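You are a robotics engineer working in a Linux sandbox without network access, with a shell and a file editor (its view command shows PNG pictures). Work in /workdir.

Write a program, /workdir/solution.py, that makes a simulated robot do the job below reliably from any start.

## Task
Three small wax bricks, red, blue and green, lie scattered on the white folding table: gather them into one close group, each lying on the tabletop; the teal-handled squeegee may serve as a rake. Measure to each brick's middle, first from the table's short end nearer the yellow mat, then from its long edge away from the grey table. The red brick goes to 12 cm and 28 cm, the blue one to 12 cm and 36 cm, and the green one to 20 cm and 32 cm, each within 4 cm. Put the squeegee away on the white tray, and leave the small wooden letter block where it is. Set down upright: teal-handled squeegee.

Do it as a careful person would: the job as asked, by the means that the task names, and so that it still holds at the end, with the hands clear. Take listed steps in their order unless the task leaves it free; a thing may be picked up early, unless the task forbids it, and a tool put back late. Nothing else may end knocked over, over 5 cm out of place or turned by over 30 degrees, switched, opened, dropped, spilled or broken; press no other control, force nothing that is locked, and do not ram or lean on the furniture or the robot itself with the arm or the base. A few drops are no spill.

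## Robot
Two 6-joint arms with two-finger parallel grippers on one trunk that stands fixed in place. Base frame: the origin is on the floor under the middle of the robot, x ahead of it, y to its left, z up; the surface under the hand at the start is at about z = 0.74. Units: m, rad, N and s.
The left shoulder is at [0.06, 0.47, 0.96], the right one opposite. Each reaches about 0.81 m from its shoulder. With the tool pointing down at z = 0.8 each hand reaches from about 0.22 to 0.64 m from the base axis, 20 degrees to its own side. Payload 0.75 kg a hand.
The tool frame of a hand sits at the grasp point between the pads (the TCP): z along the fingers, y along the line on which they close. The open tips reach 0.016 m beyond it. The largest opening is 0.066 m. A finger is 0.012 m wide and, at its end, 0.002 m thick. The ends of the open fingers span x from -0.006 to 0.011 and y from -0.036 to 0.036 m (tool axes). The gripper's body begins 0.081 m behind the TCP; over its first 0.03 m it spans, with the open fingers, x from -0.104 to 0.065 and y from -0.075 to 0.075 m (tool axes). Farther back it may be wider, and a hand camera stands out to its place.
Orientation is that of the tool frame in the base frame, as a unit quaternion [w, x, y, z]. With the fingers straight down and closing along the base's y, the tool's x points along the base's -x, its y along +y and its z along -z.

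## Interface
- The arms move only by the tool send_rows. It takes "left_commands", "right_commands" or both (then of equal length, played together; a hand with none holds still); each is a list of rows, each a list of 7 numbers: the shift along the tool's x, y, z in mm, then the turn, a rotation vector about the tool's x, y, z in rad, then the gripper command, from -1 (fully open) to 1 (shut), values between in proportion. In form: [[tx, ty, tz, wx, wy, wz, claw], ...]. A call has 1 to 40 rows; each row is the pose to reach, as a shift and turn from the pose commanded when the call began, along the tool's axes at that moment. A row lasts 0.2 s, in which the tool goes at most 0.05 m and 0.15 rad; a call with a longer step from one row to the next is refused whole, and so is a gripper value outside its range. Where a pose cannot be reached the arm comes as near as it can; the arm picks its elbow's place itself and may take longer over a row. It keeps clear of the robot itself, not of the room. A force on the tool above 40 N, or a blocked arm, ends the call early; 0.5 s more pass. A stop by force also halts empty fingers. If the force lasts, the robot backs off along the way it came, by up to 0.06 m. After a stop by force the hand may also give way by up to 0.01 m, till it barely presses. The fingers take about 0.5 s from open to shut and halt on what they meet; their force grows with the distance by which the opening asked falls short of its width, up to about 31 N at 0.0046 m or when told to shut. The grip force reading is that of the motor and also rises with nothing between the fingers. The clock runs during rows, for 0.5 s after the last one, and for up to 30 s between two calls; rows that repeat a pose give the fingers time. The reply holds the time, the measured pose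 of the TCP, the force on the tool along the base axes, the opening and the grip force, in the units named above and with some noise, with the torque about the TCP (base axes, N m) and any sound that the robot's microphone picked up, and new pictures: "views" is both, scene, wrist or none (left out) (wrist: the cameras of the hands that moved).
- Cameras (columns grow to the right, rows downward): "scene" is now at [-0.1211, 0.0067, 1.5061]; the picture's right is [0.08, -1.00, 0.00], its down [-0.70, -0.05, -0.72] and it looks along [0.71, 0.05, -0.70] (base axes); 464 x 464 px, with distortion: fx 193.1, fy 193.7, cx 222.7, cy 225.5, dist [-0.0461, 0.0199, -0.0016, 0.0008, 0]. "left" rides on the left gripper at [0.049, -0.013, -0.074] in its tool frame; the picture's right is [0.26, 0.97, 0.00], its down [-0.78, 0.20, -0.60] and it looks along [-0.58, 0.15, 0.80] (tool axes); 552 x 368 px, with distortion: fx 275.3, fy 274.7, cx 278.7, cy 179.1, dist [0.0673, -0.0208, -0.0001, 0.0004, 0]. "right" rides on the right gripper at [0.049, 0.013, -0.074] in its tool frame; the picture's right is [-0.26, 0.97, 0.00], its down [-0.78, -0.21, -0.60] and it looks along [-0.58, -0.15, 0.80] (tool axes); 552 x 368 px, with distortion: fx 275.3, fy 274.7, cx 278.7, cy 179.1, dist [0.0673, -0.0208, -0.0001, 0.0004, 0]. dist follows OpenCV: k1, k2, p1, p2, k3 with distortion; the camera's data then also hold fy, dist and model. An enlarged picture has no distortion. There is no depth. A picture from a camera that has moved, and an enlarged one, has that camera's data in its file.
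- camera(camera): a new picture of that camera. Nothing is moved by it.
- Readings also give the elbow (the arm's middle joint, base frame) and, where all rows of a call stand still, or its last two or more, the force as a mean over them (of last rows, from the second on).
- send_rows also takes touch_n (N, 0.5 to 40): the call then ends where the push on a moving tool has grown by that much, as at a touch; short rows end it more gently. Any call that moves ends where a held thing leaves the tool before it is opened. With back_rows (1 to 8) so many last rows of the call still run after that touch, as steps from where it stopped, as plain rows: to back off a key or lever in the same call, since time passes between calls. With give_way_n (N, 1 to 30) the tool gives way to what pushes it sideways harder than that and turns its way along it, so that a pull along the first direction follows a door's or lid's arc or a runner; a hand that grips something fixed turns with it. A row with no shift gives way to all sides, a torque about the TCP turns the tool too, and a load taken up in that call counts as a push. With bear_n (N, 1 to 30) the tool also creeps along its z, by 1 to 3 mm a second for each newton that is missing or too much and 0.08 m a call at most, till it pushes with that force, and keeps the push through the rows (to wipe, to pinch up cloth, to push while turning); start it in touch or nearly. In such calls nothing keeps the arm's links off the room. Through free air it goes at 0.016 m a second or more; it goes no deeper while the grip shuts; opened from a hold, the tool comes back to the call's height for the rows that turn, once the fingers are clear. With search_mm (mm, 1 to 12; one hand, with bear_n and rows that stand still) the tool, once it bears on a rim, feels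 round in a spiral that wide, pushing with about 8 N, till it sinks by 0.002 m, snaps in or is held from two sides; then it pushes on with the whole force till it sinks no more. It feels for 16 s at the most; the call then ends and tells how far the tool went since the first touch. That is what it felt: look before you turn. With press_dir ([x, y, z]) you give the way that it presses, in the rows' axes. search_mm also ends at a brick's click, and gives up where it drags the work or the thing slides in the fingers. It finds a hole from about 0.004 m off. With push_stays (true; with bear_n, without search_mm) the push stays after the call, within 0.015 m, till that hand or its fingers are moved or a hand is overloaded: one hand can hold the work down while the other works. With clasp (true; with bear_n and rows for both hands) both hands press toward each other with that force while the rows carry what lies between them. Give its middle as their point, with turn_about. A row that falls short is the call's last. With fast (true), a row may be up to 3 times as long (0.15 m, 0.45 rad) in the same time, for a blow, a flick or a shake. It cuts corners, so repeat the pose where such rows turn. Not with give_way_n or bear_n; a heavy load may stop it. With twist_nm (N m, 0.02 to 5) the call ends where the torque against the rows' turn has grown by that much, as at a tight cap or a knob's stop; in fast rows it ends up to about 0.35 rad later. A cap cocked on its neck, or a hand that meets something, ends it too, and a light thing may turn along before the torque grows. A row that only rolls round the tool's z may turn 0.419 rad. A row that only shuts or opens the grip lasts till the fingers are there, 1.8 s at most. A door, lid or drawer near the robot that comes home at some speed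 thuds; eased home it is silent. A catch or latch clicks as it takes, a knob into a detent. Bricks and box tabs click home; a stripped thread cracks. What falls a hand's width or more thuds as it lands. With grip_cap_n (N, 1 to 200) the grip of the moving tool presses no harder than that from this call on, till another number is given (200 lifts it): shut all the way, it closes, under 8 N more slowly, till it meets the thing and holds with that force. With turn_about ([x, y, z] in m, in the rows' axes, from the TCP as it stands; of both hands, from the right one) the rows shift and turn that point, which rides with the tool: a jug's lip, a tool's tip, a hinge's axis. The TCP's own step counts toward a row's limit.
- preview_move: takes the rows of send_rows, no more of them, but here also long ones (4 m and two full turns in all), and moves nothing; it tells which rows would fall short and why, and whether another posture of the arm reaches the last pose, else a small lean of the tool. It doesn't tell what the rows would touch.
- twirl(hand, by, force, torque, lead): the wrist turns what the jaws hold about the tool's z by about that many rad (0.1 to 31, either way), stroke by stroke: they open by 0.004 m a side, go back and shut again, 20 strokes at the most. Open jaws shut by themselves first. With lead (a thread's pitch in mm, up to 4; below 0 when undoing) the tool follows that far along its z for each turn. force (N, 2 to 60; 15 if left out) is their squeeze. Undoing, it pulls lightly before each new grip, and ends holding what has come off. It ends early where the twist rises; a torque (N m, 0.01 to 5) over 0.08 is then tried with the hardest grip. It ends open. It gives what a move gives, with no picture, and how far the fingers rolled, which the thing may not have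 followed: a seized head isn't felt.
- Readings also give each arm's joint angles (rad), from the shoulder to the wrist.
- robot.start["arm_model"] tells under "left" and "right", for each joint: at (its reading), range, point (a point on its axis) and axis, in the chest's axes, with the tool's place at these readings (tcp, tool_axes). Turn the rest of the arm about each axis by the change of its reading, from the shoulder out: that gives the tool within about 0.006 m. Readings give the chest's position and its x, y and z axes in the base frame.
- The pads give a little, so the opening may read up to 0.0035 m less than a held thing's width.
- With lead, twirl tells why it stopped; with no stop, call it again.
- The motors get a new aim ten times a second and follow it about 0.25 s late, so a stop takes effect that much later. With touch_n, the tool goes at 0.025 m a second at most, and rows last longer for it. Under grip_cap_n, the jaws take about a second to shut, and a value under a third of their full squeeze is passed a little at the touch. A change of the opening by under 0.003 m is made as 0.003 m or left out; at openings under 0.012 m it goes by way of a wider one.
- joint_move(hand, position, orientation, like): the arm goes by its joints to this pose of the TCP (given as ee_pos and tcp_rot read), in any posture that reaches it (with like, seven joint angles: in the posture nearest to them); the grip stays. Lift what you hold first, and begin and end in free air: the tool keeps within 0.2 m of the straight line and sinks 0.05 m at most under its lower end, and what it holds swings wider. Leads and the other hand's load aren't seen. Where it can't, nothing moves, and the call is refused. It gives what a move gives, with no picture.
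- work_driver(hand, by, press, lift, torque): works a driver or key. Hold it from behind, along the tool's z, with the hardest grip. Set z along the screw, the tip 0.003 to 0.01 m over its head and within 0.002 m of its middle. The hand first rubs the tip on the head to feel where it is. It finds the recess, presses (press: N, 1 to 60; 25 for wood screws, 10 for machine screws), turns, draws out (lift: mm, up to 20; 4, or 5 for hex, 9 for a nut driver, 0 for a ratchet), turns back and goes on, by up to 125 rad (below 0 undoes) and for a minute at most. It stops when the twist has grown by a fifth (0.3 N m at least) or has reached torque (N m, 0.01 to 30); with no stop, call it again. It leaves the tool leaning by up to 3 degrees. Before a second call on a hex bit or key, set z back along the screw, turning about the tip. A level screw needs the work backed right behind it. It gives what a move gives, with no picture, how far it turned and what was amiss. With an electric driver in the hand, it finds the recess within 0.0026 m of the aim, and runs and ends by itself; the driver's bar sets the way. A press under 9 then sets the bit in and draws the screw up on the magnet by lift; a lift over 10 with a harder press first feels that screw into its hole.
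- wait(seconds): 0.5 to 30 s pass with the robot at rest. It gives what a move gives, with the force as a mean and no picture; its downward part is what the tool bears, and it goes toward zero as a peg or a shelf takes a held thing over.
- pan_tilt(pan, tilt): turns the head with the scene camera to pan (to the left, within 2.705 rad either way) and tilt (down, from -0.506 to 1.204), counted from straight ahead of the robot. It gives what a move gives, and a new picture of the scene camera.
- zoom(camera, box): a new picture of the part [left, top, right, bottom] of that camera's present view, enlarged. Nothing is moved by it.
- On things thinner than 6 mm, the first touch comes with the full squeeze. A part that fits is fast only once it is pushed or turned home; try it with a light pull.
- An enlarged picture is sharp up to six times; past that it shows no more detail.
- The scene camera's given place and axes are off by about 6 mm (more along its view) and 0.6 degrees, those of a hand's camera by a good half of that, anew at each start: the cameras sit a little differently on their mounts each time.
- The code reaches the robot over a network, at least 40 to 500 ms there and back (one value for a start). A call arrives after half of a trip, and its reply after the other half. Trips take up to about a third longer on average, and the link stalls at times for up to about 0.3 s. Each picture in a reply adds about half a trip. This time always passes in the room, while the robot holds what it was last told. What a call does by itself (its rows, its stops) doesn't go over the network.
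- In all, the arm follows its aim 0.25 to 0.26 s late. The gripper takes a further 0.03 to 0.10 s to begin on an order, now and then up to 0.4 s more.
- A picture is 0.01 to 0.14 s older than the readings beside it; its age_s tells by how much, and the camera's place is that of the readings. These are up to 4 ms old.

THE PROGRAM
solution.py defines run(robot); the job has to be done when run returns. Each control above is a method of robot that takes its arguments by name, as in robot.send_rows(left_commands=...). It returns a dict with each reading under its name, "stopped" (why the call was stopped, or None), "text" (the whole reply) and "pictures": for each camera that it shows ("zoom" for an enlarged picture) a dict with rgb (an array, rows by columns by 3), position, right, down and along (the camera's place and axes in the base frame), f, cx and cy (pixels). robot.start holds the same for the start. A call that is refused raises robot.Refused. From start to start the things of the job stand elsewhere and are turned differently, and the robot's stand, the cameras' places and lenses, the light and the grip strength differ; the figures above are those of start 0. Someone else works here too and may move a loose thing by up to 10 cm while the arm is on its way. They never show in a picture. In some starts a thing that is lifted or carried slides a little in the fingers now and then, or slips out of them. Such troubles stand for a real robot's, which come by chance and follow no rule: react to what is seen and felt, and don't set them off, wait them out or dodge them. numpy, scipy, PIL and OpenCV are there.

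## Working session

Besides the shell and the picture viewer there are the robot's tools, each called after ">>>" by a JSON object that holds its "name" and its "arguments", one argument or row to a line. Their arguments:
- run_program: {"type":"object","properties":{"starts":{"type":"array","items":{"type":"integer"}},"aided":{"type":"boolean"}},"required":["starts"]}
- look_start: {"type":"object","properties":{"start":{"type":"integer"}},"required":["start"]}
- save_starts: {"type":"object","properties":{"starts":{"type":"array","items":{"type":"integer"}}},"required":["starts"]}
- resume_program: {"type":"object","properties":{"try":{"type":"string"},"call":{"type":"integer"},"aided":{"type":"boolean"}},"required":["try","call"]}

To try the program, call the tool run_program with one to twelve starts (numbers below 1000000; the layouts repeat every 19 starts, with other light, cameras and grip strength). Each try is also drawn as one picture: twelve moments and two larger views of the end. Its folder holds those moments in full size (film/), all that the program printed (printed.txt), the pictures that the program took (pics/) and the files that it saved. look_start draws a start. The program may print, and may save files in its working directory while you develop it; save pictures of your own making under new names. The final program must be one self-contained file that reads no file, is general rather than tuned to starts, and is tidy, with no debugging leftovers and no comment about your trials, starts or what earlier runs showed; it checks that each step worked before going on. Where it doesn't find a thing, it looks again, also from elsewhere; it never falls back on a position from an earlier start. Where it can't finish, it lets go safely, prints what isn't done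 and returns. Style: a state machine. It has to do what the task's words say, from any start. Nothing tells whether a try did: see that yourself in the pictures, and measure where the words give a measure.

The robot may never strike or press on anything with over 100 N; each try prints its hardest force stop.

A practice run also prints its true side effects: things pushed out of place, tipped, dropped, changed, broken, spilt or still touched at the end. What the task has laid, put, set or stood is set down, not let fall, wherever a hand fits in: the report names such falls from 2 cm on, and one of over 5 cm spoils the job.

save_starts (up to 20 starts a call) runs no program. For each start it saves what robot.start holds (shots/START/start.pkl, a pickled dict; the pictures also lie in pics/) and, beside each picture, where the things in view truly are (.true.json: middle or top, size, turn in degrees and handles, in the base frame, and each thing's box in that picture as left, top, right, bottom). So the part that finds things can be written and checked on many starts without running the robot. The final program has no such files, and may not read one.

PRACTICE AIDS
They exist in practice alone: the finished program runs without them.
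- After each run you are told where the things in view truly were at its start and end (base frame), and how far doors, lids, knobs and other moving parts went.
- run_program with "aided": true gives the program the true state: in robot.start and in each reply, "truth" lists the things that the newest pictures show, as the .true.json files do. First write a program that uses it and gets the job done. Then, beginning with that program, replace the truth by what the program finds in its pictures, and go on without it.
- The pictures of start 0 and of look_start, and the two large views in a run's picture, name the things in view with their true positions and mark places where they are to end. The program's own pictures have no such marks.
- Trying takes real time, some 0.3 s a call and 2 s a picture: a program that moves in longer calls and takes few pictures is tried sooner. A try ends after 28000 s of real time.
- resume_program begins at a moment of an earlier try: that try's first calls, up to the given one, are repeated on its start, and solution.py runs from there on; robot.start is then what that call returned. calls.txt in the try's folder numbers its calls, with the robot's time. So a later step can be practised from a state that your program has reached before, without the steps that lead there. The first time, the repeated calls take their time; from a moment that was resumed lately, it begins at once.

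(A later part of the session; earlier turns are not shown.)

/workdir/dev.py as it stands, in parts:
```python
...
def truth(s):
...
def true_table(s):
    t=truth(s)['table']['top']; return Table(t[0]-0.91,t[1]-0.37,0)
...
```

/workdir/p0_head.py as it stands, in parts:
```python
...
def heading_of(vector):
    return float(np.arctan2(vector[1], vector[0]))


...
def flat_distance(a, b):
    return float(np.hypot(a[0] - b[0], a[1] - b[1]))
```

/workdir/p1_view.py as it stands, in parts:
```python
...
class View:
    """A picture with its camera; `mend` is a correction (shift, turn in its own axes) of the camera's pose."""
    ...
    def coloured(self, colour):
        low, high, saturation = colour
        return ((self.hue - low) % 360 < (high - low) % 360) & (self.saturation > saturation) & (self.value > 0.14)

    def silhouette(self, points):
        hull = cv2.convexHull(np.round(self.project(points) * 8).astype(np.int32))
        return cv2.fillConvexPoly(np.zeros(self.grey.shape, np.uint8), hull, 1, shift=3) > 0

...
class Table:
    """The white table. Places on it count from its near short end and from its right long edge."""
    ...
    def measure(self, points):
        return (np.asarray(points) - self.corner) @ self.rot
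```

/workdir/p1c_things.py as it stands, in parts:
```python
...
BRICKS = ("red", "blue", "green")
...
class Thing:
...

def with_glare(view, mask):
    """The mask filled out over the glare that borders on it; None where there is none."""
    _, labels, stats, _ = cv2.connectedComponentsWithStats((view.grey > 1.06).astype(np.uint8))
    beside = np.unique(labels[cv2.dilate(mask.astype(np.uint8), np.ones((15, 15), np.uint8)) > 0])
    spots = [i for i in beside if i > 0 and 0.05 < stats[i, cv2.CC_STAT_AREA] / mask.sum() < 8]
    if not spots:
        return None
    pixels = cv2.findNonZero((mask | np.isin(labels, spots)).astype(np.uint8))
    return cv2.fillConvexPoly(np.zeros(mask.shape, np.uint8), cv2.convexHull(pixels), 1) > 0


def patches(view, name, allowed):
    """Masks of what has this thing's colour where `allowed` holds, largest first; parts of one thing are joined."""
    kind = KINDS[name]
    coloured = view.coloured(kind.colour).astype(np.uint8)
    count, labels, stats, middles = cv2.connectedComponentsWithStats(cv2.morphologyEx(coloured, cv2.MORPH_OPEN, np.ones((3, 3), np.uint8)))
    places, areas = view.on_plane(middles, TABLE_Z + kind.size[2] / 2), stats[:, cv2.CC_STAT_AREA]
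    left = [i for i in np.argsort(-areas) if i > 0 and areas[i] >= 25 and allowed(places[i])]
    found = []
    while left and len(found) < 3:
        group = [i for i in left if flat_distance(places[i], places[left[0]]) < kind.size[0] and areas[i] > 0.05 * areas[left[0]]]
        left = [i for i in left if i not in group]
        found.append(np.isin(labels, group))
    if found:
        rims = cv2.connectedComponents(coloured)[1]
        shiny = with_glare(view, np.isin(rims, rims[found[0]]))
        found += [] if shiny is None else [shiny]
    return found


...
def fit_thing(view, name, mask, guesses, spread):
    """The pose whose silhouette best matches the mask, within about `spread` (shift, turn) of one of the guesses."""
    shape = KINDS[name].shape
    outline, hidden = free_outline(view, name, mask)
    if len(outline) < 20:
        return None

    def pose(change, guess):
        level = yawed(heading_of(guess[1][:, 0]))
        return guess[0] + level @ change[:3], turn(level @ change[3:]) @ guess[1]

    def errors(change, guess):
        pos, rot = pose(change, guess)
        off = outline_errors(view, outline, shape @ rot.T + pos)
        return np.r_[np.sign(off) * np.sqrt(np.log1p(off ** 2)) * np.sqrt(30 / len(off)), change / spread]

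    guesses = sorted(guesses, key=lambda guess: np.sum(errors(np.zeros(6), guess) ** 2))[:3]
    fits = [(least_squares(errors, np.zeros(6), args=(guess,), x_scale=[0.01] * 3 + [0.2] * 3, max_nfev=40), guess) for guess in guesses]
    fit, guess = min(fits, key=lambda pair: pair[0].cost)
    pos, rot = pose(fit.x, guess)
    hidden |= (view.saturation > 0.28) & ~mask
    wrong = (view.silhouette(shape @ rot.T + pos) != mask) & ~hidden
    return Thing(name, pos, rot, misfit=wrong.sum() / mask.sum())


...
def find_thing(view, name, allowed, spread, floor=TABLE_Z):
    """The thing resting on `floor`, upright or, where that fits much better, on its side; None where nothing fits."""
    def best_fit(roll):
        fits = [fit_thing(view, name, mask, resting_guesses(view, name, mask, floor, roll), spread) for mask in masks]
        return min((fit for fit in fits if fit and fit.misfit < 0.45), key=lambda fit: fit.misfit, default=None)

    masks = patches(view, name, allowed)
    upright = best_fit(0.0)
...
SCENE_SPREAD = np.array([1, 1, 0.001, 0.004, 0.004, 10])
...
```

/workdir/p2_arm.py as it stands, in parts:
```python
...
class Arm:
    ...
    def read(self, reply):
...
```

```bash
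cd /workdir && cat dbg.py sc.py t7.py dev.py pk.py lg.sh; ls runs
```

```text
# ---- debugging (development only)
import pickle, time
np.set_printoptions(precision=3, suppress=True, linewidth=200)
class Spy:
    def __init__(self, robot):
        self._r, self.start, self.Refused, self.n, self.clock = robot, robot.start, robot.Refused, 0, 0
        self.truth, self.last, self.state = robot.start.get("truth"), {}, None
        pickle.dump({k: v for k, v in robot.start.items() if k != "pictures"}, open("start.pkl", "wb"))
    def __getattr__(self, name):
        f = getattr(self._r, name)
        def call(**kw):
            r = f(**kw); self.n += 1
            self.clock = r.get("clock", self.clock)
            if r.get("truth"): self.truth = r["truth"]
            if r.get("stopped"): print(f"   #{self.n} STOPPED", r["stopped"])
            for line in r["text"].splitlines():
                if "sound" in line or "microphone" in line or "heard" in line: print(f"   #{self.n} SOUND", line)
            for k in r:
                if k.startswith(("left_", "right_")): self.last[k] = r[k]
            if r.get("pictures") and SAVE:
                pickle.dump(dict(self.last, state=self.state, **{k: v for k, v in r.items() if k in ("pictures", "truth")}), open(f"pic{self.n:03d}.pkl", "wb"))
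            return r
        return call
def _show(t):
    return "None" if t is None else f"{t.name} {t.pos} hd {np.degrees(t.heading):.0f} tilt {np.degrees(t.tilt):.1f} mis {t.misfit:.2f}"
def _run(self):
    state = self.find_table
    while state:
        name = state.__name__
        print(f"[{self.robot.clock:.0f}s #{self.robot.n}] {name}")
        self.robot.state = (name, self.plan and (self.plan.arm.side, self.plan.thing.name), {n: (t.pos, t.rot) for n, t in self.things.items()}, self.mend,
                            self.table and (self.table.corner, self.table.rot), getattr(self.plan, "target", None) and (self.plan.target.pos, self.plan.target.rot))
        state = state()
        if name == "survey":
            for t in self.things.values(): print("     ", _show(t))
        if name == "choose" and self.plan and state != self.finish:
            p = self.plan
            if isinstance(p, Carry): print("   PLAN carry", p.arm.side, f"lean {np.degrees(p.grip.lean):.0f} cost {p.cost:.1f} final {p.final}", _show(p.thing), "->", _show(p.target))
            else: print("   PLAN draw", p.arm.side, f"lean {np.degrees(np.arccos(-p.aim_at(p.thing)[1][2,2])):.0f} inward {1000*np.hypot(*p.spot[:2]):.0f} cost {p.cost:.1f}", _show(p.thing), p.shift)
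        if name == "grip": print("    opening", self.plan.arm.opening)
Job.run = _run
_glance = Job.glance
def glance(self, *a, **k):
    old = dict(self.things); r = _glance(self, *a, **k)
    for n, t in self.things.items():
        if t is not old.get(n): print(f"    #{self.robot.n} MOVED", _show(old.get(n)), "->", _show(t))
    return r
Job.glance = glance
_slid = Job.slid_by
def slid_by(self, grip):
    r = _slid(self, grip)
    print(f"    #{self.robot.n} {'SLID' if r > 0.012 else 'held'} {r * 1000:.0f} grip {grip.pos * 1000}")
    return r
Job.slid_by = slid_by
_sight = Job.sight
def sight(self, arm, thing, *a, **k):
    s = _sight(self, arm, thing, *a, **k)
    print(f"    #{self.robot.n} sight", _show(s), "" if s is None else f"off {(s.pos - thing.pos) * 1000} up {np.degrees(s.rot[:2, 2])}")
    return s
Job.sight = sight
_asd = Job.as_set_down
def as_set_down(self):
    s = _asd(self); tr = {t["name"]: t for t in (self.robot.truth or [])}
    print(f"    #{self.robot.n} SEAT", _show(s), "" if s is None else f"foot-tray {(s.foot - self.things['tray'].pos)[:2] * 1000}")
    q, t = tr.get("teal-handled squeegee"), tr.get("gesso tray")
    if q and t: print("        TRUE", (np.array(q["centre"]) - t["centre"]) * 1000, "tilt", q.get("tilt"), "askew", (q["yaw"] - t["yaw"]) % 180 - 90)
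    return s
Job.as_set_down = as_set_down
_move = Arm.move
def move(self, pos, rot, *a, **k):
    ok = _move(self, pos, rot, *a, **k)
    if MOVES or not ok: print(f"      #{self.robot.n} move {self.side} {pos} ok {ok} err {np.round((self.pos - pos) * 1000, 1)} str {self.stretch(pos, rot):.3f} F {self.robot.last[self.side + '_wrist_force']} op {self.opening}")
    return ok
Arm.move = move
SAVE, MOVES = True, True
def run(robot):
    import io, sys, contextlib, traceback
    log = io.StringIO()
    with contextlib.redirect_stdout(log):
        try:
            job = Job(Spy(robot)); job.run()
        except Exception:
            print("CRASH", traceback.format_exc())
    open("log.txt", "w").write(log.getvalue())
    pickle.dump((job.robot.truth, {n: (t.pos, t.rot) for n, t in job.things.items()}, job.table and (job.table.corner, job.table.rot)), open("end.pkl", "wb"))
    print("attempts", dict(job.attempts), "\n".join(l[:75] for l in log.getvalue().splitlines() if any(w in l for w in ("CRASH", "Error", "Not done", "MOVED", "STOPPED", "SOUND", "SLID")))[:500])
from dev import *
import pickle
np.set_printoptions(precision=0,suppress=True)
for d in sorted(sum((glob.glob(f'runs/{a}_start*') for a in sys.argv[1:]),[]),key=lambda d:int(d.split('start')[-1])):
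    s=int(d.split('start')[-1]); T,th,tb=pickle.load(open(d+'/end.pkl','rb')); tt=true_table(s); o=f'{s} L{s%19}'
    t=Table(*tb[0][:2],heading_of(tb[1][:,0]))
    o+=f' corner {(t.corner-tt.corner)[:2]*1000} own '+' '.join(f'{1000*flat_distance(th[n][0],t.point(*GOALS[n])):.0f}' if n in th else '-' for n in BRICKS)
    if T:
        wax=[x for x in T if 'wax' in x['name']]; o+=' true '
        for n in BRICKS:
            w=min(wax,key=lambda x:flat_distance(x['centre'],th[n][0])); o+=f"{1000*flat_distance(w['centre'],tt.point(*GOALS[n])):.0f} "
        q=[x for x in T if 'squee' in x['name']][0]; r=[x for x in T if 'tray' in x['name']][0]
        o+=f"sq {(np.array(q['centre'])-r['centre'])*1000} tilt {q.get('tilt')}"
    log=open(d+'/log.txt').read()
    print(o,'| plans',log.count('PLAN'),'none',log.count('sight None'),'seatnone',log.count('SEAT None'),'search',log.count('] search'),'notok',log.count('ok False'),'ND' if 'Not done' in log else '')
from dev import *
import pickle
np.set_printoptions(precision=3,suppress=True)
L=[]
for a in sys.argv[1:]:
    d,n,name=a.split(':'); d=glob.glob(f'runs/{d[:3]}_start{d[4:]}')[0]
    r=pickle.load(open(f'{d}/pic{int(n):03d}.pkl','rb')); st=r['state']; (k,p),=r['pictures'].items()
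    v=View(p,st[3] if k=='zoom' else None); im=p['rgb'][...,::-1]
    c=v.project(st[2][name][0]).astype(int); w=50 if k=='zoom' else 180; c=np.clip(c,w,v.size-w)
    crop=lambda i: cv2.resize(i[c[1]-w:c[1]+w,c[0]-w:c[0]+w],(400,400),interpolation=cv2.INTER_NEAREST)
    row=[crop(im)]
    for m in patches(v,name,lambda q: flat_distance(q,st[2][name][0])<.15)[:3]:
        f=fit_thing(v,name,m,resting_guesses(v,name,m,TABLE_Z,0),SCENE_SPREAD if k=='zoom' else HAND_SPREAD); o=im.copy(); o[m]=(255,0,255)
        if f:
            print(a,m.sum(),f.pos,f.misfit); s=v.silhouette(KINDS[name].shape@f.rot.T+f.pos); o[s&~(cv2.erode(s.astype(np.uint8),np.ones((3,3)))>0)]=(0,0,0)
        row.append(crop(o))
    L.append(np.hstack(row+[row[0]*0]*(4-len(row))))
cv2.imwrite('my/a.png',np.vstack(L))
import json,pickle,glob,os,sys
src=''.join(open(f).read() for f in sorted(glob.glob('/workdir/p[0-9]*.py')))
exec(compile(src,'all.py','exec'))
np.set_printoptions(precision=1,suppress=True,linewidth=200)
def truth(s):
    s%=19; things=[]
    for c in ['scene','left','right']:
        for t in json.load(open(f'/workdir/shots/{s}/pics/000_{c}.true.json'))['things']:
            t=dict(t); t.pop('box',None)
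            if t not in things: things.append(t)
    T={}
    wax=[t for t in things if 'wax' in t['name']]
    for n,t in zip(('green','red','blue'),wax): T[n]=t
    for t in things:
        for k,n in(('squee','squeegee'),('tray','tray'),('letter','block'),('folding','table')):
            if k in t['name']: T[n]=t
    return T
def true_table(s):
    t=truth(s)['table']['top']; return Table(t[0]-0.91,t[1]-0.37,0)
DS=[19,20,21,23,26,27,28,32,33,36]
def data(s): return pickle.load(open(f'/workdir/runs/006_start{s}/data.pkl','rb'))
import sys,pickle,cv2,numpy as np,glob
# pk.py dir cols scale n n n ... : montage of saved pictures
d,cols,sc=sys.argv[1],int(sys.argv[2]),float(sys.argv[3]); L=[]
for n in sys.argv[4:]:
    dd=d
    if ':' in n: dd,n=n.split(':'); dd=glob.glob(f'runs/*_start{dd}')[-1] if dd.isdigit() else dd
    r=pickle.load(open(f'{dd}/pic{int(n):03d}.pkl','rb'))
    for k,p in r['pictures'].items():
        c=np.zeros((464,552,3),np.uint8); i=p['rgb'][...,::-1]; c[:i.shape[0],:i.shape[1]]=i
        c=cv2.resize(c,None,fx=sc,fy=sc,interpolation=cv2.INTER_AREA); cv2.putText(c,f"{dd.split('start')[-1]}:{n} {r['state'][0] if r.get('state') else ''}",(3,14),0,0.5,(255,0,255),1); L.append(c)
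while len(L)%cols: L.append(np.zeros_like(L[0]))
cv2.imwrite('my/a.png',np.vstack([np.hstack(L[i:i+cols]) for i in range(0,len(L),cols)]))
#!/bin/bash
# lg.sh dir : short log
grep -v -E "move |held " $1/log.txt | grep -v -E "^\[.*(choose|survey|let_go|grip|reach|carry|set_down|touch|slide)$" | grep -v -E "^      (tray|red|blue|green|squeegee|block)" | cut -c1-${2:-175}
002_start1
003_start0
004_start0
004_start10
004_start3
005_start7
006_start19
006_start20
006_start21
006_start23
006_start26
006_start27
006_start28
006_start32
006_start33
006_start36
007_start4
008_start22
008_start25
009_start38
009_start39
009_start40
009_start42
009_start43
009_start47
010_start39
010_start42
010_start45
010_start47
011_start39
012_start39
012_start42
012_start45
012_start47
013_start57
013_start58
013_start59
013_start60
013_start61
013_start62
013_start63
013_start64
013_start65
013_start66
014_start61
014_start67
014_start68
014_start69
014_start70
014_start71
014_start72
014_start73
014_start74
014_start75
```

```bash
cd /workdir && python3 t7.py 014_72:186:green 014_70:186:green && ./lg.sh runs/014_start72 | tail -30; ./lg.sh runs/014_start71
```

```text
014_72:186:green 265 [ 0.369 -0.135  0.749] 0.08679245283018867
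014_72:186:green 532 [ 0.402 -0.139  0.749] 0.11278195488721804
014_70:186:green 462 [ 0.379 -0.167  0.749] 0.45454545454545453
[0s #0] find_table
   PLAN draw right lean 8 inward 0 cost 2.4 red [ 0.518 -0.267  0.749] hd 75 tilt 0.0 mis 0.09 [-0.18   0.072  0.   ]
    #11 sight red [ 0.521 -0.263  0.741] hd 75 tilt 1.3 mis 0.02 off [ 2.823  3.57  -8.379] up [0.765 1.053]
    #13 sight red [ 0.524 -0.262  0.741] hd 75 tilt 2.0 mis 0.01 off [2.789 1.257 0.852] up [2.02  0.053]
   PLAN carry left lean 25 cost 4.9 final True blue [0.507 0.004 0.749] hd -48 tilt 0.0 mis 0.00 -> blue [ 0.338 -0.114  0.749] hd -90 tilt 0.0 mis 0.00
    #31 sight blue [0.516 0.002 0.747] hd -50 tilt 2.3 mis 0.03 off [ 8.608 -2.46  -2.317] up [-0.946 -2.114]
    #33 sight blue [ 0.515 -0.     0.746] hd -50 tilt 2.1 mis 0.02 off [-0.786 -1.772 -0.327] up [-1.164 -1.755]
    opening 0.0429
   PLAN carry right lean 25 cost 1.7 final True green [ 0.567 -0.151  0.749] hd 81 tilt 0.0 mis 0.00 -> green [ 0.418 -0.154  0.749] hd -15 tilt 0.0 mis 0.00
    #65 sight green [ 0.566 -0.144  0.741] hd 81 tilt 2.5 mis 0.04 off [-0.554  7.168 -7.688] up [1.709 1.829]
    #67 sight green [ 0.57  -0.144  0.741] hd 82 tilt 2.1 mis 0.08 off [ 3.315 -0.089  0.   ] up [1.705 1.167]
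    opening 0.0429
   PLAN carry right lean 0 cost 2.7 final False squeegee [ 0.284 -0.304  0.775] hd 31 tilt 0.0 mis 0.00 -> squeegee [ 0.475 -0.2    0.775] hd 20 tilt 0.0 mis 0.00
    #99 sight squeegee [ 0.287 -0.302  0.769] hd 31 tilt 1.6 mis 0.03 off [ 3.291  1.736 -5.625] up [1.481 0.657]
    #101 sight squeegee [ 0.29  -0.301  0.769] hd 31 tilt 2.3 mis 0.03 off [ 2.375  1.332 -0.286] up [1.974 1.12 ]
    opening 0.0315
    #134 SEAT squeegee [ 0.47  -0.198  0.778] hd 20 tilt 1.1 mis 0.07 foot-tray [ 114.889 -240.441]
        TRUE [ 115. -239.   26.] tilt 0 askew 86.0
   PLAN carry right lean 24 cost 0.8 final True squeegee [ 0.473 -0.198  0.775] hd 19 tilt 0.1 mis 0.00 -> squeegee [0.355 0.042 0.787] hd 81 tilt 0.0 mis 0.00
    #143 sight squeegee [ 0.481 -0.199  0.765] hd 20 tilt 2.3 mis 0.03 off [ 7.836 -1.192 -9.952] up [1.942 1.239]
    #145 sight squeegee [ 0.483 -0.197  0.766] hd 20 tilt 2.1 mis 0.02 off [1.276 2.189 0.78 ] up [1.922 0.713]
    opening 0.0315
[188s #177] centre
    #178 SEAT squeegee [0.356 0.042 0.789] hd 81 tilt 2.4 mis 0.03 foot-tray [1.883 0.885]
        TRUE [ 1. -1. 38.] tilt 2 askew -33.0
    #181 SEAT squeegee [0.356 0.042 0.789] hd 81 tilt 0.9 mis 0.03 foot-tray [1.39  0.218]
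        TRUE [ 2. -2. 38.] tilt 0 askew -33.0
[199s #186] finish
Not done: the green is not in its place.
[0s #0] find_table
   PLAN draw left lean 42 inward 0 cost 2.6 blue [0.599 0.052 0.749] hd 86 tilt 0.0 mis 0.09 [-0.183 -0.058 -0.   ]
    #11 sight blue [0.579 0.054 0.744] hd 89 tilt 2.1 mis 0.02 off [-20.557   1.44   -5.203] up [2.083 0.272]
    #13 sight blue [0.579 0.053 0.743] hd 89 tilt 3.0 mis 0.02 off [ 0.595 -0.792 -0.793] up [2.933 0.664]
   PLAN draw right lean 10 inward 0 cost 1.7 green [ 0.538 -0.151  0.749] hd 54 tilt 0.0 mis 0.13 [-0.042  0.105  0.   ]
    #36 sight green [ 0.527 -0.158  0.741] hd 57 tilt 0.8 mis 0.02 off [-10.973  -6.996  -8.355] up [-0.736 -0.367]
    #38 sight green [ 0.524 -0.155  0.74 ] hd 56 tilt 5.3 mis 0.02 off [-3.292  3.272 -0.266] up [-2.224  4.823]
   PLAN carry right lean 0 cost 0.0 final False squeegee [ 0.503 -0.244  0.775] hd 11 tilt 0.0 mis 0.00 -> squeegee [ 0.463 -0.244  0.775] hd 20 tilt 0.0 mis 0.00
    #55 sight squeegee [ 0.49  -0.251  0.768] hd 14 tilt 0.9 mis 0.03 off [-12.764  -7.757  -6.73 ] up [-0.265  0.868]
    #57 sight squeegee [ 0.488 -0.248  0.767] hd 15 tilt 1.5 mis 0.02 off [-2.192  3.065 -0.967] up [-1.214  0.889]
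    opening 0.0315
    #84 SEAT squeegee [ 0.463 -0.243  0.778] hd 17 tilt 0.8 mis 0.02 foot-tray [  55.478 -476.932]
        TRUE [  55. -474.   26.] tilt 0 askew -73.0
   PLAN draw right lean 30 inward 0 cost 6.6 red [ 0.629 -0.164  0.749] hd 74 tilt 0.0 mis 0.13 [-0.036 -0.135  0.   ]
    #93 sight red [ 0.615 -0.167  0.742] hd 77 tilt 1.8 mis 0.02 off [-13.338  -3.282  -7.163] up [-1.429  1.124]
    #95 sight None 
   PLAN draw right lean 24 inward 0 cost 6.8 red [ 0.585 -0.132  0.749] hd 74 tilt 0.0 mis 0.12 [-0.063 -0.017  0.   ]
    #103 sight red [ 0.574 -0.137  0.74 ] hd 78 tilt 0.8 mis 0.02 off [-11.418  -4.718  -8.753] up [-0.753  0.161]
    #105 sight red [ 0.571 -0.134  0.741] hd 78 tilt 2.2 mis 0.01 off [-3.11   2.827  0.365] up [-1.705  1.408]
   PLAN carry right lean 0 cost 2.3 final True red [ 0.522 -0.147  0.749] hd -103 tilt 0.0 mis 0.00 -> red [ 0.416 -0.093  0.749] hd -105 tilt 0.0 mis 0.00
    #122 sight red [ 0.511 -0.157  0.74 ] hd -102 tilt 1.0 mis 0.02 off [-11.606 -10.575  -8.547] up [-0.545  0.795]
    #124 sight red [ 0.507 -0.154  0.74 ] hd -101 tilt 1.6 mis 0.01 off [-3.703  3.586  0.078] up [-0.704  1.459]
    opening 0.0433
   PLAN carry right lean 24 cost 5.7 final False squeegee [ 0.466 -0.244  0.775] hd 17 tilt 0.0 mis 0.00 -> squeegee [0.4   0.075 0.775] hd 40 tilt 0.0 mis 0.00
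    #156 sight squeegee [ 0.454 -0.242  0.771] hd 21 tilt 0.9 mis 0.02 off [-12.098   1.758  -4.285] up [-0.025  0.921]
    #158 sight squeegee [ 0.452 -0.238  0.77 ] hd 21 tilt 1.4 mis 0.02 off [-2.031  3.418 -0.83 ] up [-0.783  1.192]
    opening 0.0315
    #198 SEAT squeegee [0.397 0.08  0.778] hd 37 tilt 0.5 mis 0.02 foot-tray [ -10.34 -153.19]
        TRUE [ -10. -152.   26.] tilt 0 askew -53.0
   PLAN carry left lean 24 cost 0.9 final True squeegee [0.401 0.081 0.775] hd -143 tilt 0.0 mis 0.00 -> squeegee [0.408 0.234 0.787] hd -123 tilt 0.0 mis 0.00
    #208 sight squeegee [0.385 0.082 0.773] hd -141 tilt 1.3 mis 0.02 off [-16.173   0.489  -1.855] up [-0.449 -1.229]
    #210 sight squeegee [0.383 0.081 0.772] hd -141 tilt 3.2 mis 0.02 off [-1.478 -0.63  -0.998] up [ 0.878 -3.104]
    opening 0.0315
[246s #236] centre
    #237 SEAT squeegee [0.406 0.237 0.79 ] hd -125 tilt 3.2 mis 0.03 foot-tray [-0.252  2.496]
        TRUE [-2.  4. 39.] tilt 3 askew -35.0
    #240 SEAT squeegee [0.409 0.235 0.79 ] hd -126 tilt 1.0 mis 0.02 foot-tray [1.56  0.432]
        TRUE [ 1.  2. 38.] tilt 0 askew -35.0
[259s #246] finish
```

View /workdir/my/a.png

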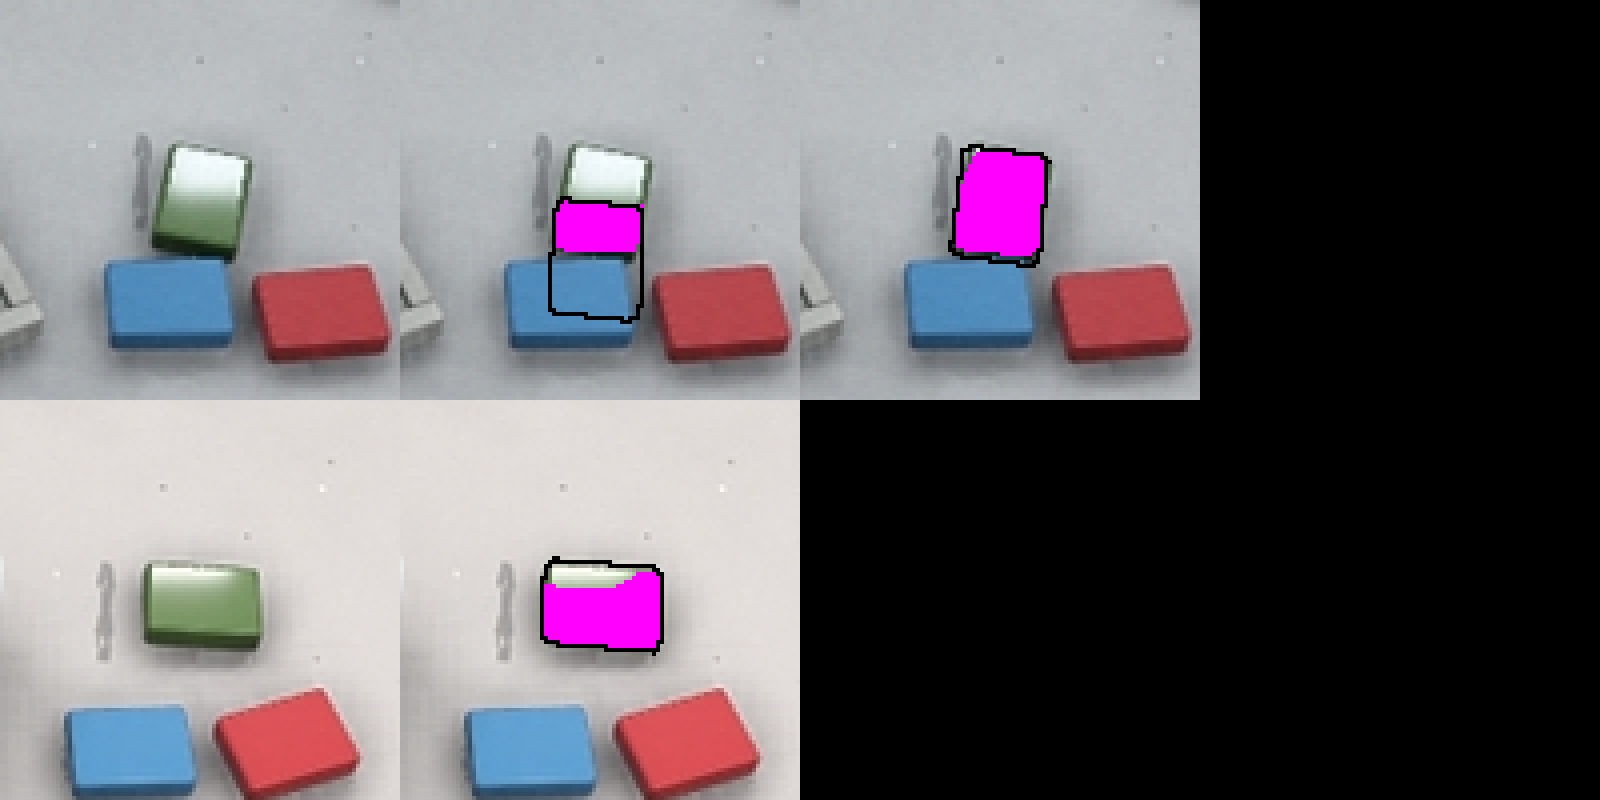

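```bash
cd /workdir && cat > t8.py <<'EOF'
from dev import *
import pickle
from multiprocessing import Pool
np.set_printoptions(precision=3,suppress=True)
def one(f):
    r=pickle.load(open(f,'rb')); st=r.get('state')
    if not st or st[0]!='survey' or 'zoom' not in r['pictures'] or not r.get('truth') or len(st)<5: return []
    v=View(r['pictures']['zoom'],st[3]); tb=Table(*st[4][0][:2],heading_of(st[4][1][:,0]))
    def on(p):
        a,c,_=tb.measure(p); return -0.02<a<0.88 and -0.05<c<Table.WIDTH
    wax=[x for x in r['truth'] if 'wax' in x['name']]; out=[]
    s=int(f.split('start')[1].split('/')[0]); off=tb.corner-true_table(s).corner
    for n in BRICKS+('squeegee','block'):
        c=wax if n in BRICKS else [x for x in r['truth'] if ('squee' if n=='squeegee' else 'letter') in x['name']]
        if not c or (n in BRICKS and len(wax)<3): continue
        t=find_thing(v,n,on,SCENE_SPREAD)
        if t is None: out.append((f,n,None,None,None)); continue
        w=min(c,key=lambda x:flat_distance(x['centre'],t.pos-off))
        if w['centre'][2]>0.78: continue
        out.append((f,n,1000*flat_distance(w['centre'],t.pos-off),t.misfit,t.tipped))
    return out
if __name__=='__main__':
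    fs=sorted(sum((glob.glob(f'runs/{a}_start*/pic*.pkl') for a in sys.argv[1:]),[]))
    with Pool(os.cpu_count()) as p: R=sum(p.map(one,fs,chunksize=8),[])
    for n in BRICKS+('squeegee','block'):
        e=np.array([r[2:4] for r in R if r[1]==n and r[2] is not None]); print(n,len(e),'none',sum(r[1]==n and r[2] is None for r in R),'err',np.percentile(e[:,0],[50,90,99,100]),'mis',np.percentile(e[:,1],[50,90,99,100]))
    for r in R:
        if r[2] is None or r[2]>14 or r[3]>0.25 or r[4]: print(r)
EOF
nproc; time OMP_NUM_THREADS=1 python3 t8.py 012 013 014
```

```text
2
red 174 none 0 err [ 3.551  7.276 25.558 25.616] mis [0.105 0.144 0.184 0.191]
blue 174 none 0 err [ 4.031  7.566 23.823 23.828] mis [0.091 0.14  0.158 0.165]
green 172 none 2 err [ 4.39   7.711 23.044 29.932] mis [0.163 0.212 0.34  0.449]
squeegee 150 none 0 err [ 4.803  7.212 24.013 24.023] mis [0.092 0.118 0.13  0.133]Traceback (most recent call last):
  File "/workdir/t8.py", line 26, in <module>
    e=np.array([r[2:4] for r in R if r[1]==n and r[2] is not None]); print(n,len(e),'none',sum(r[1]==n and r[2] is None for r in R),'err',np.percentile(e[:,0],[50,90,99,100]),'mis',np.percentile(e[:,1],[50,90,99,100]))
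                                                                                                                                                        ~^^^^^
IndexError: too many indices for array: array is 1-dimensional, but 2 were indexed

real	0m23.960s
user	0m40.934s
sys	0m1.526s
```

```bash
cd /workdir && python3 - <<'EOF'
import pickle
r=pickle.load(open('runs/014_start72/pic186.pkl','rb'))
for t in r['truth']: print(t['name'],t.get('centre'))
EOF
sed -i "s/        if w\['centre'\]\[2\]>0.78: continue/        if n=='squeegee' and w['centre'][2]>0.78: continue/" t8.py; grep -n "letter" t8.py
```

```text
encaustic wax cake [0.409, -0.138, 0.749]
white folding table None
encaustic wax cake [0.343, -0.189, 0.749]
encaustic wax cake [0.349, -0.115, 0.749]
teal-handled squeegee [0.365, 0.043, 0.787]
gesso tray [0.363, 0.045, 0.749]
paint jar lid [0.527, 0.405, 0.9]
paint jar [0.527, 0.405, 0.865]
paint jar lid [0.47, 0.6, 0.809]
paint jar lid [0.528, 0.405, 0.817]
paint jar [0.47, 0.6, 0.778]
paint jar [0.528, 0.405, 0.782]
paint jar lid [0.619, 0.338, 0.9]
paint jar lid [0.652, 0.452, 0.9]
paint jar [0.619, 0.338, 0.865]
paint jar [0.652, 0.452, 0.865]
14:        c=wax if n in BRICKS else [x for x in r['truth'] if ('squee' if n=='squeegee' else 'letter') in x['name']]
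```

```bash
cd /workdir && python3 - <<'EOF'
from dev import *
np.set_printoptions(precision=3,suppress=True)
for s in range(19):
    T=truth(s); tb=true_table(s)
    print(s, tb.corner[:2], {k:np.round(tb.measure(v['centre'])[:2],2).tolist() for k,v in T.items() if k!='table'})
print(truth(0).get('block'))
EOF
grep -c block runs/014_start7*/log.txt
```

```text
0 [ 0.18 -0.42] {'green': [0.38, 0.44], 'red': [0.32, 0.12], 'blue': [0.45, 0.57], 'squeegee': [0.21, 0.06], 'tray': [0.2, 0.66], 'block': [0.49, 0.19]}
1 [ 0.13 -0.32] {'green': [0.46, 0.4], 'red': [0.47, 0.08], 'blue': [0.46, 0.58], 'squeegee': [0.38, 0.16], 'tray': [0.31, 0.57], 'block': [0.59, 0.19]}
2 [ 0.28 -0.47] {'green': [0.36, 0.32], 'red': [0.4, 0.15], 'blue': [0.31, 0.55], 'squeegee': [0.22, 0.1], 'tray': [0.07, 0.62], 'block': [0.4, 0.23]}
3 [ 0.28 -0.47] {'green': [0.39, 0.29], 'red': [0.29, 0.12], 'blue': [0.11, 0.45], 'squeegee': [0.16, 0.11], 'tray': [0.13, 0.64], 'block': [0.36, 0.19]}
4 [ 0.28 -0.27] {'green': [0.32, 0.21], 'red': [0.25, 0.12], 'blue': [0.4, 0.43], 'squeegee': [0.11, 0.05], 'tray': [0.14, 0.56], 'block': [0.48, 0.19]}
5 [ 0.28 -0.47] {'green': [0.38, 0.23], 'red': [0.3, 0.25], 'blue': [0.3, 0.4], 'squeegee': [0.1, 0.19], 'tray': [0.17, 0.57], 'block': [0.4, 0.15]}
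6 [ 0.23 -0.47] {'green': [0.31, 0.3], 'red': [0.31, 0.15], 'blue': [0.38, 0.58], 'squeegee': [0.18, 0.08], 'tray': [0.13, 0.59], 'block': [0.53, 0.19]}
7 [ 0.23 -0.52] {'green': [0.46, 0.3], 'red': [0.28, 0.06], 'blue': [0.26, 0.47], 'squeegee': [0.07, 0.16], 'tray': [0.13, 0.66], 'block': [0.4, 0.21]}
8 [ 0.18 -0.47] {'green': [0.5, 0.29], 'red': [0.37, 0.26], 'blue': [0.45, 0.59], 'squeegee': [0.22, 0.19], 'tray': [0.22, 0.54], 'block': [0.53, 0.19]}
9 [ 0.33  -0.421] {'green': [0.31, 0.34], 'red': [0.13, 0.09], 'blue': [0.33, 0.53], 'squeegee': [0.12, 0.21], 'tray': [0.07, 0.58], 'block': [0.4, 0.14]}
10 [ 0.23 -0.32] {'green': [0.37, 0.26], 'red': [0.32, 0.13], 'blue': [0.41, 0.4], 'squeegee': [0.1, 0.07], 'tray': [0.16, 0.55], 'block': [0.4, 0.16]}
11 [ 0.23 -0.47] {'green': [0.32, 0.26], 'red': [0.39, 0.15], 'blue': [0.3, 0.59], 'squeegee': [0.19, 0.04], 'tray': [0.15, 0.66]}
12 [ 0.28 -0.42] {'green': [0.3, 0.23], 'red': [0.17, 0.1], 'blue': [0.31, 0.4], 'squeegee': [0.07, 0.15], 'tray': [0.08, 0.62], 'block': [0.36, 0.19]}
13 [ 0.18 -0.47] {'green': [0.47, 0.35], 'red': [0.45, 0.08], 'blue': [0.4, 0.59], 'squeegee': [0.11, 0.06], 'tray': [0.16, 0.58]}
14 [ 0.28 -0.37] {'green': [0.24, 0.22], 'red': [0.33, 0.2], 'blue': [0.3, 0.42], 'squeegee': [0.2, 0.12], 'tray': [0.11, 0.6], 'block': [0.4, 0.15]}
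15 [ 0.23 -0.47] {'green': [0.34, 0.32], 'red': [0.29, 0.21], 'blue': [0.28, 0.48], 'squeegee': [0.06, 0.17], 'tray': [0.13, 0.52], 'block': [0.36, 0.19]}
16 [ 0.23 -0.42] {'green': [0.34, 0.4], 'red': [0.3, 0.24], 'blue': [0.33, 0.53], 'squeegee': [0.07, 0.04], 'tray': [0.15, 0.58], 'block': [0.4, 0.15]}
17 [ 0.18 -0.42] {'green': [0.43, 0.35], 'red': [0.4, 0.16], 'blue': [0.26, 0.4], 'squeegee': [0.18, 0.1], 'tray': [0.23, 0.61], 'block': [0.47, 0.19]}
18 [ 0.18 -0.47] {'green': [0.49, 0.28], 'red': [0.29, 0.21], 'blue': [0.43, 0.54], 'squeegee': [0.15, 0.14], 'tray': [0.18, 0.54], 'block': [0.44, 0.19]}
{'name': 'wood type letter A', 'centre': [0.673, -0.23, 0.751], 'size': [0.034, 0.05, 0.023], 'yaw': 180.0, 'tilt': 0, 'foot_top_z': [0.74, 0.763]}
runs/014_start70/log.txt:9
runs/014_start71/log.txt:9
runs/014_start72/log.txt:6
runs/014_start73/log.txt:9
runs/014_start74/log.txt:6
runs/014_start75/log.txt:6
```

```bash
cd /workdir && sed -i "s/for n in BRICKS+('squeegee','block'):/for n in BRICKS+('squeegee',):/" t8.py && python3 - <<'EOF'
s=open('p1c_things.py').read()
old=s[s.index('def with_glare'):s.index('def patches')]
new='''def with_glare(view, mask, colour):
    """The mask filled out over the glare and the washed-out colour that border on it; None where there is no glare."""
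    near = cv2.dilate(mask.astype(np.uint8), np.ones((15, 15), np.uint8)) > 0
    tabletop = max(np.percentile(view.grey[near & ~mask], 60), 0.95)
    _, labels, stats, _ = cv2.connectedComponentsWithStats((view.grey > tabletop + 0.05).astype(np.uint8))
    spots = [i for i in np.unique(labels[near]) if i > 0 and 0.05 < stats[i, cv2.CC_STAT_AREA] / mask.sum() < 8]
    if not spots:
        return None
    tinted = cv2.connectedComponents(view.coloured((*colour[:2], 0.7 * colour[2])).astype(np.uint8))[1]
    pixels = cv2.findNonZero((np.isin(tinted, tinted[mask & (tinted > 0)]) | np.isin(labels, spots)).astype(np.uint8))
    return cv2.fillConvexPoly(np.zeros(mask.shape, np.uint8), cv2.convexHull(pixels), 1) > 0


'''
s=s.replace(old,new)
s=s.replace('''    if found:
        rims = cv2.connectedComponents(coloured)[1]
        shiny = with_glare(view, np.isin(rims, rims[found[0]]))
        found += [] if shiny is None else [shiny]
    return found
''','''    shiny = with_glare(view, found[0], kind.colour) if found else None
    return found if shiny is None else found + [shiny]
''')
s=s.replace('''    wrong = (view.silhouette(shape @ rot.T + pos) != mask) & ~hidden
    return Thing(name, pos, rot, misfit=wrong.sum() / mask.sum())
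''','''    silhouette = view.silhouette(shape @ rot.T + pos)
    thing = Thing(name, pos, rot, misfit=((silhouette != mask) & ~hidden).sum() / mask.sum())
    thing.unseen = (silhouette & ~mask).sum() / max(silhouette.sum(), 1)
    return thing
''')
s=s.replace('''key=lambda fit: fit.misfit, default=None)

    masks''','''key=lambda fit: fit.misfit + 0.5 * fit.unseen, default=None)

    masks''')
open('p1c_things.py','w').write(s)
EOF
time OMP_NUM_THREADS=1 python3 t8.py 012 013 014
```

```text
red 174 none 0 err [ 3.551  7.276 25.033 25.532] mis [0.099 0.132 0.167 0.179]
blue 174 none 0 err [ 4.031  7.566 23.823 23.828] mis [0.091 0.14  0.158 0.165]
green 174 none 0 err [ 4.587  7.709 22.914 23.07 ] mis [0.158 0.212 0.295 0.355]
squeegee 150 none 0 err [ 4.803  7.212 24.013 24.023] mis [0.092 0.119 0.13  0.133]
('runs/012_start47/pic006.pkl', 'red', 23.984484816873543, np.float64(0.1184573002754821), False)
('runs/012_start47/pic006.pkl', 'blue', 22.16859916340902, np.float64(0.12716763005780346), False)
('runs/012_start47/pic006.pkl', 'green', 23.03397238895071, np.float64(0.13840155945419103), False)
('runs/012_start47/pic006.pkl', 'squeegee', 23.995018836484938, np.float64(0.11768447837150127), False)
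('runs/012_start47/pic033.pkl', 'red', 25.53211164195717, np.float64(0.11095505617977527), False)
('runs/012_start47/pic033.pkl', 'blue', 22.088487784152893, np.float64(0.10097087378640776), False)
('runs/012_start47/pic033.pkl', 'green', 23.070155777696495, np.float64(0.13840155945419103), False)
('runs/012_start47/pic033.pkl', 'squeegee', 24.015069519739846, np.float64(0.12092130518234165), False)
('runs/012_start47/pic057.pkl', 'red', 25.03153703132627, np.float64(0.07356948228882834), False)
('runs/012_start47/pic057.pkl', 'blue', 22.729832902588168, np.float64(0.11092436974789915), False)
('runs/012_start47/pic057.pkl', 'green', 22.706245097542894, np.float64(0.15384615384615385), False)
('runs/012_start47/pic057.pkl', 'squeegee', 24.011207648033626, np.float64(0.11678366305041481), False)
('runs/012_start47/pic077.pkl', 'red', 25.031681966560434, np.float64(0.07776261937244201), False)
('runs/012_start47/pic077.pkl', 'blue', 23.828363400881436, np.float64(0.10407239819004525), False)
('runs/012_start47/pic077.pkl', 'green', 22.787219116876344, np.float64(0.14481409001956946), False)
('runs/012_start47/pic077.pkl', 'squeegee', 24.02322032484568, np.float64(0.11621966794380588), False)
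('runs/012_start47/pic099.pkl', 'red', 24.932196554125408, np.float64(0.07346938775510205), False)
('runs/012_start47/pic099.pkl', 'blue', 23.82175364600661, np.float64(0.10876132930513595), False)
('runs/012_start47/pic099.pkl', 'green', 22.85424750910875, np.float64(0.164021164021164), False)
('runs/012_start47/pic099.pkl', 'squeegee', 23.861132940731466, np.float64(0.11880559085133419), False)
('runs/012_start47/pic141.pkl', 'red', 25.034878054127883, np.float64(0.08060109289617487), False)
('runs/012_start47/pic141.pkl', 'blue', 23.791775500609717, np.float64(0.11532625189681335), False)
('runs/012_start47/pic141.pkl', 'green', 22.762703681000772, np.float64(0.16431095406360424), False)
('runs/012_start47/pic141.pkl', 'squeegee', 23.382184264179962, np.float64(0.09833237492811961), False)
('runs/012_start47/pic195.pkl', 'red', 24.999764426825447, np.float64(0.06657608695652174), False)
('runs/012_start47/pic195.pkl', 'blue', 23.824946201659927, np.float64(0.1085972850678733), False)
('runs/012_start47/pic195.pkl', 'green', 22.869798502459663, np.float64(0.1634446397188049), False)
('runs/013_start57/pic097.pkl', 'green', 4.432036439143698, np.float64(0.28239845261121854), False)
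('runs/013_start57/pic148.pkl', 'green', 4.389056242926175, np.float64(0.29133858267716534), False)
('runs/013_start57/pic208.pkl', 'green', 4.386366189637872, np.float64(0.2801556420233463), False)
('runs/013_start59/pic178.pkl', 'green', 5.773865189460434, np.float64(0.2895927601809955), False)
('runs/013_start64/pic083.pkl', 'green', 5.515530601952293, np.float64(0.2803180914512923), False)
('runs/013_start64/pic134.pkl', 'green', 5.59641525606062, np.float64(0.26693227091633465), False)
('runs/013_start64/pic188.pkl', 'green', 5.603529253275268, np.float64(0.2788844621513944), False)
('runs/014_start69/pic085.pkl', 'green', 2.439151587852646, np.float64(0.2755905511811024), False)
('runs/014_start69/pic134.pkl', 'green', 2.439151587852646, np.float64(0.2755905511811024), False)
('runs/014_start69/pic190.pkl', 'green', 2.4654870588995474, np.float64(0.2755905511811024), False)
('runs/014_start70/pic274.pkl', 'green', 18.35717703413357, np.float64(0.3550651955867603), False)
('runs/014_start74/pic086.pkl', 'green', 6.513002605648937, np.float64(0.29158512720156554), False)
('runs/014_start74/pic138.pkl', 'green', 6.414538516818714, np.float64(0.2966601178781925), False)
('runs/014_start74/pic194.pkl', 'green', 6.487696030920272, np.float64(0.29411764705882354), False)
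real	0m22.409s
user	0m42.997s
sys	0m0.752s
```

```bash
cd /workdir && python3 t7.py 014_70:274:green 014_74:194:green 013_57:208:green 013_64:188:green
```

```text
014_70:274:green 464 [ 0.379 -0.167  0.749] 0.44612068965517243
014_70:274:green 997 [ 0.389 -0.173  0.749] 0.3550651955867603
014_74:194:green 510 [ 0.376 -0.103  0.749] 0.29411764705882354
013_57:208:green 514 [ 0.386 -0.096  0.749] 0.2801556420233463
013_57:208:green 3045 [ 0.488 -0.074  0.749] 0.8239737274220033
013_64:188:green 502 [ 0.424 -0.22   0.749] 0.2788844621513944
```

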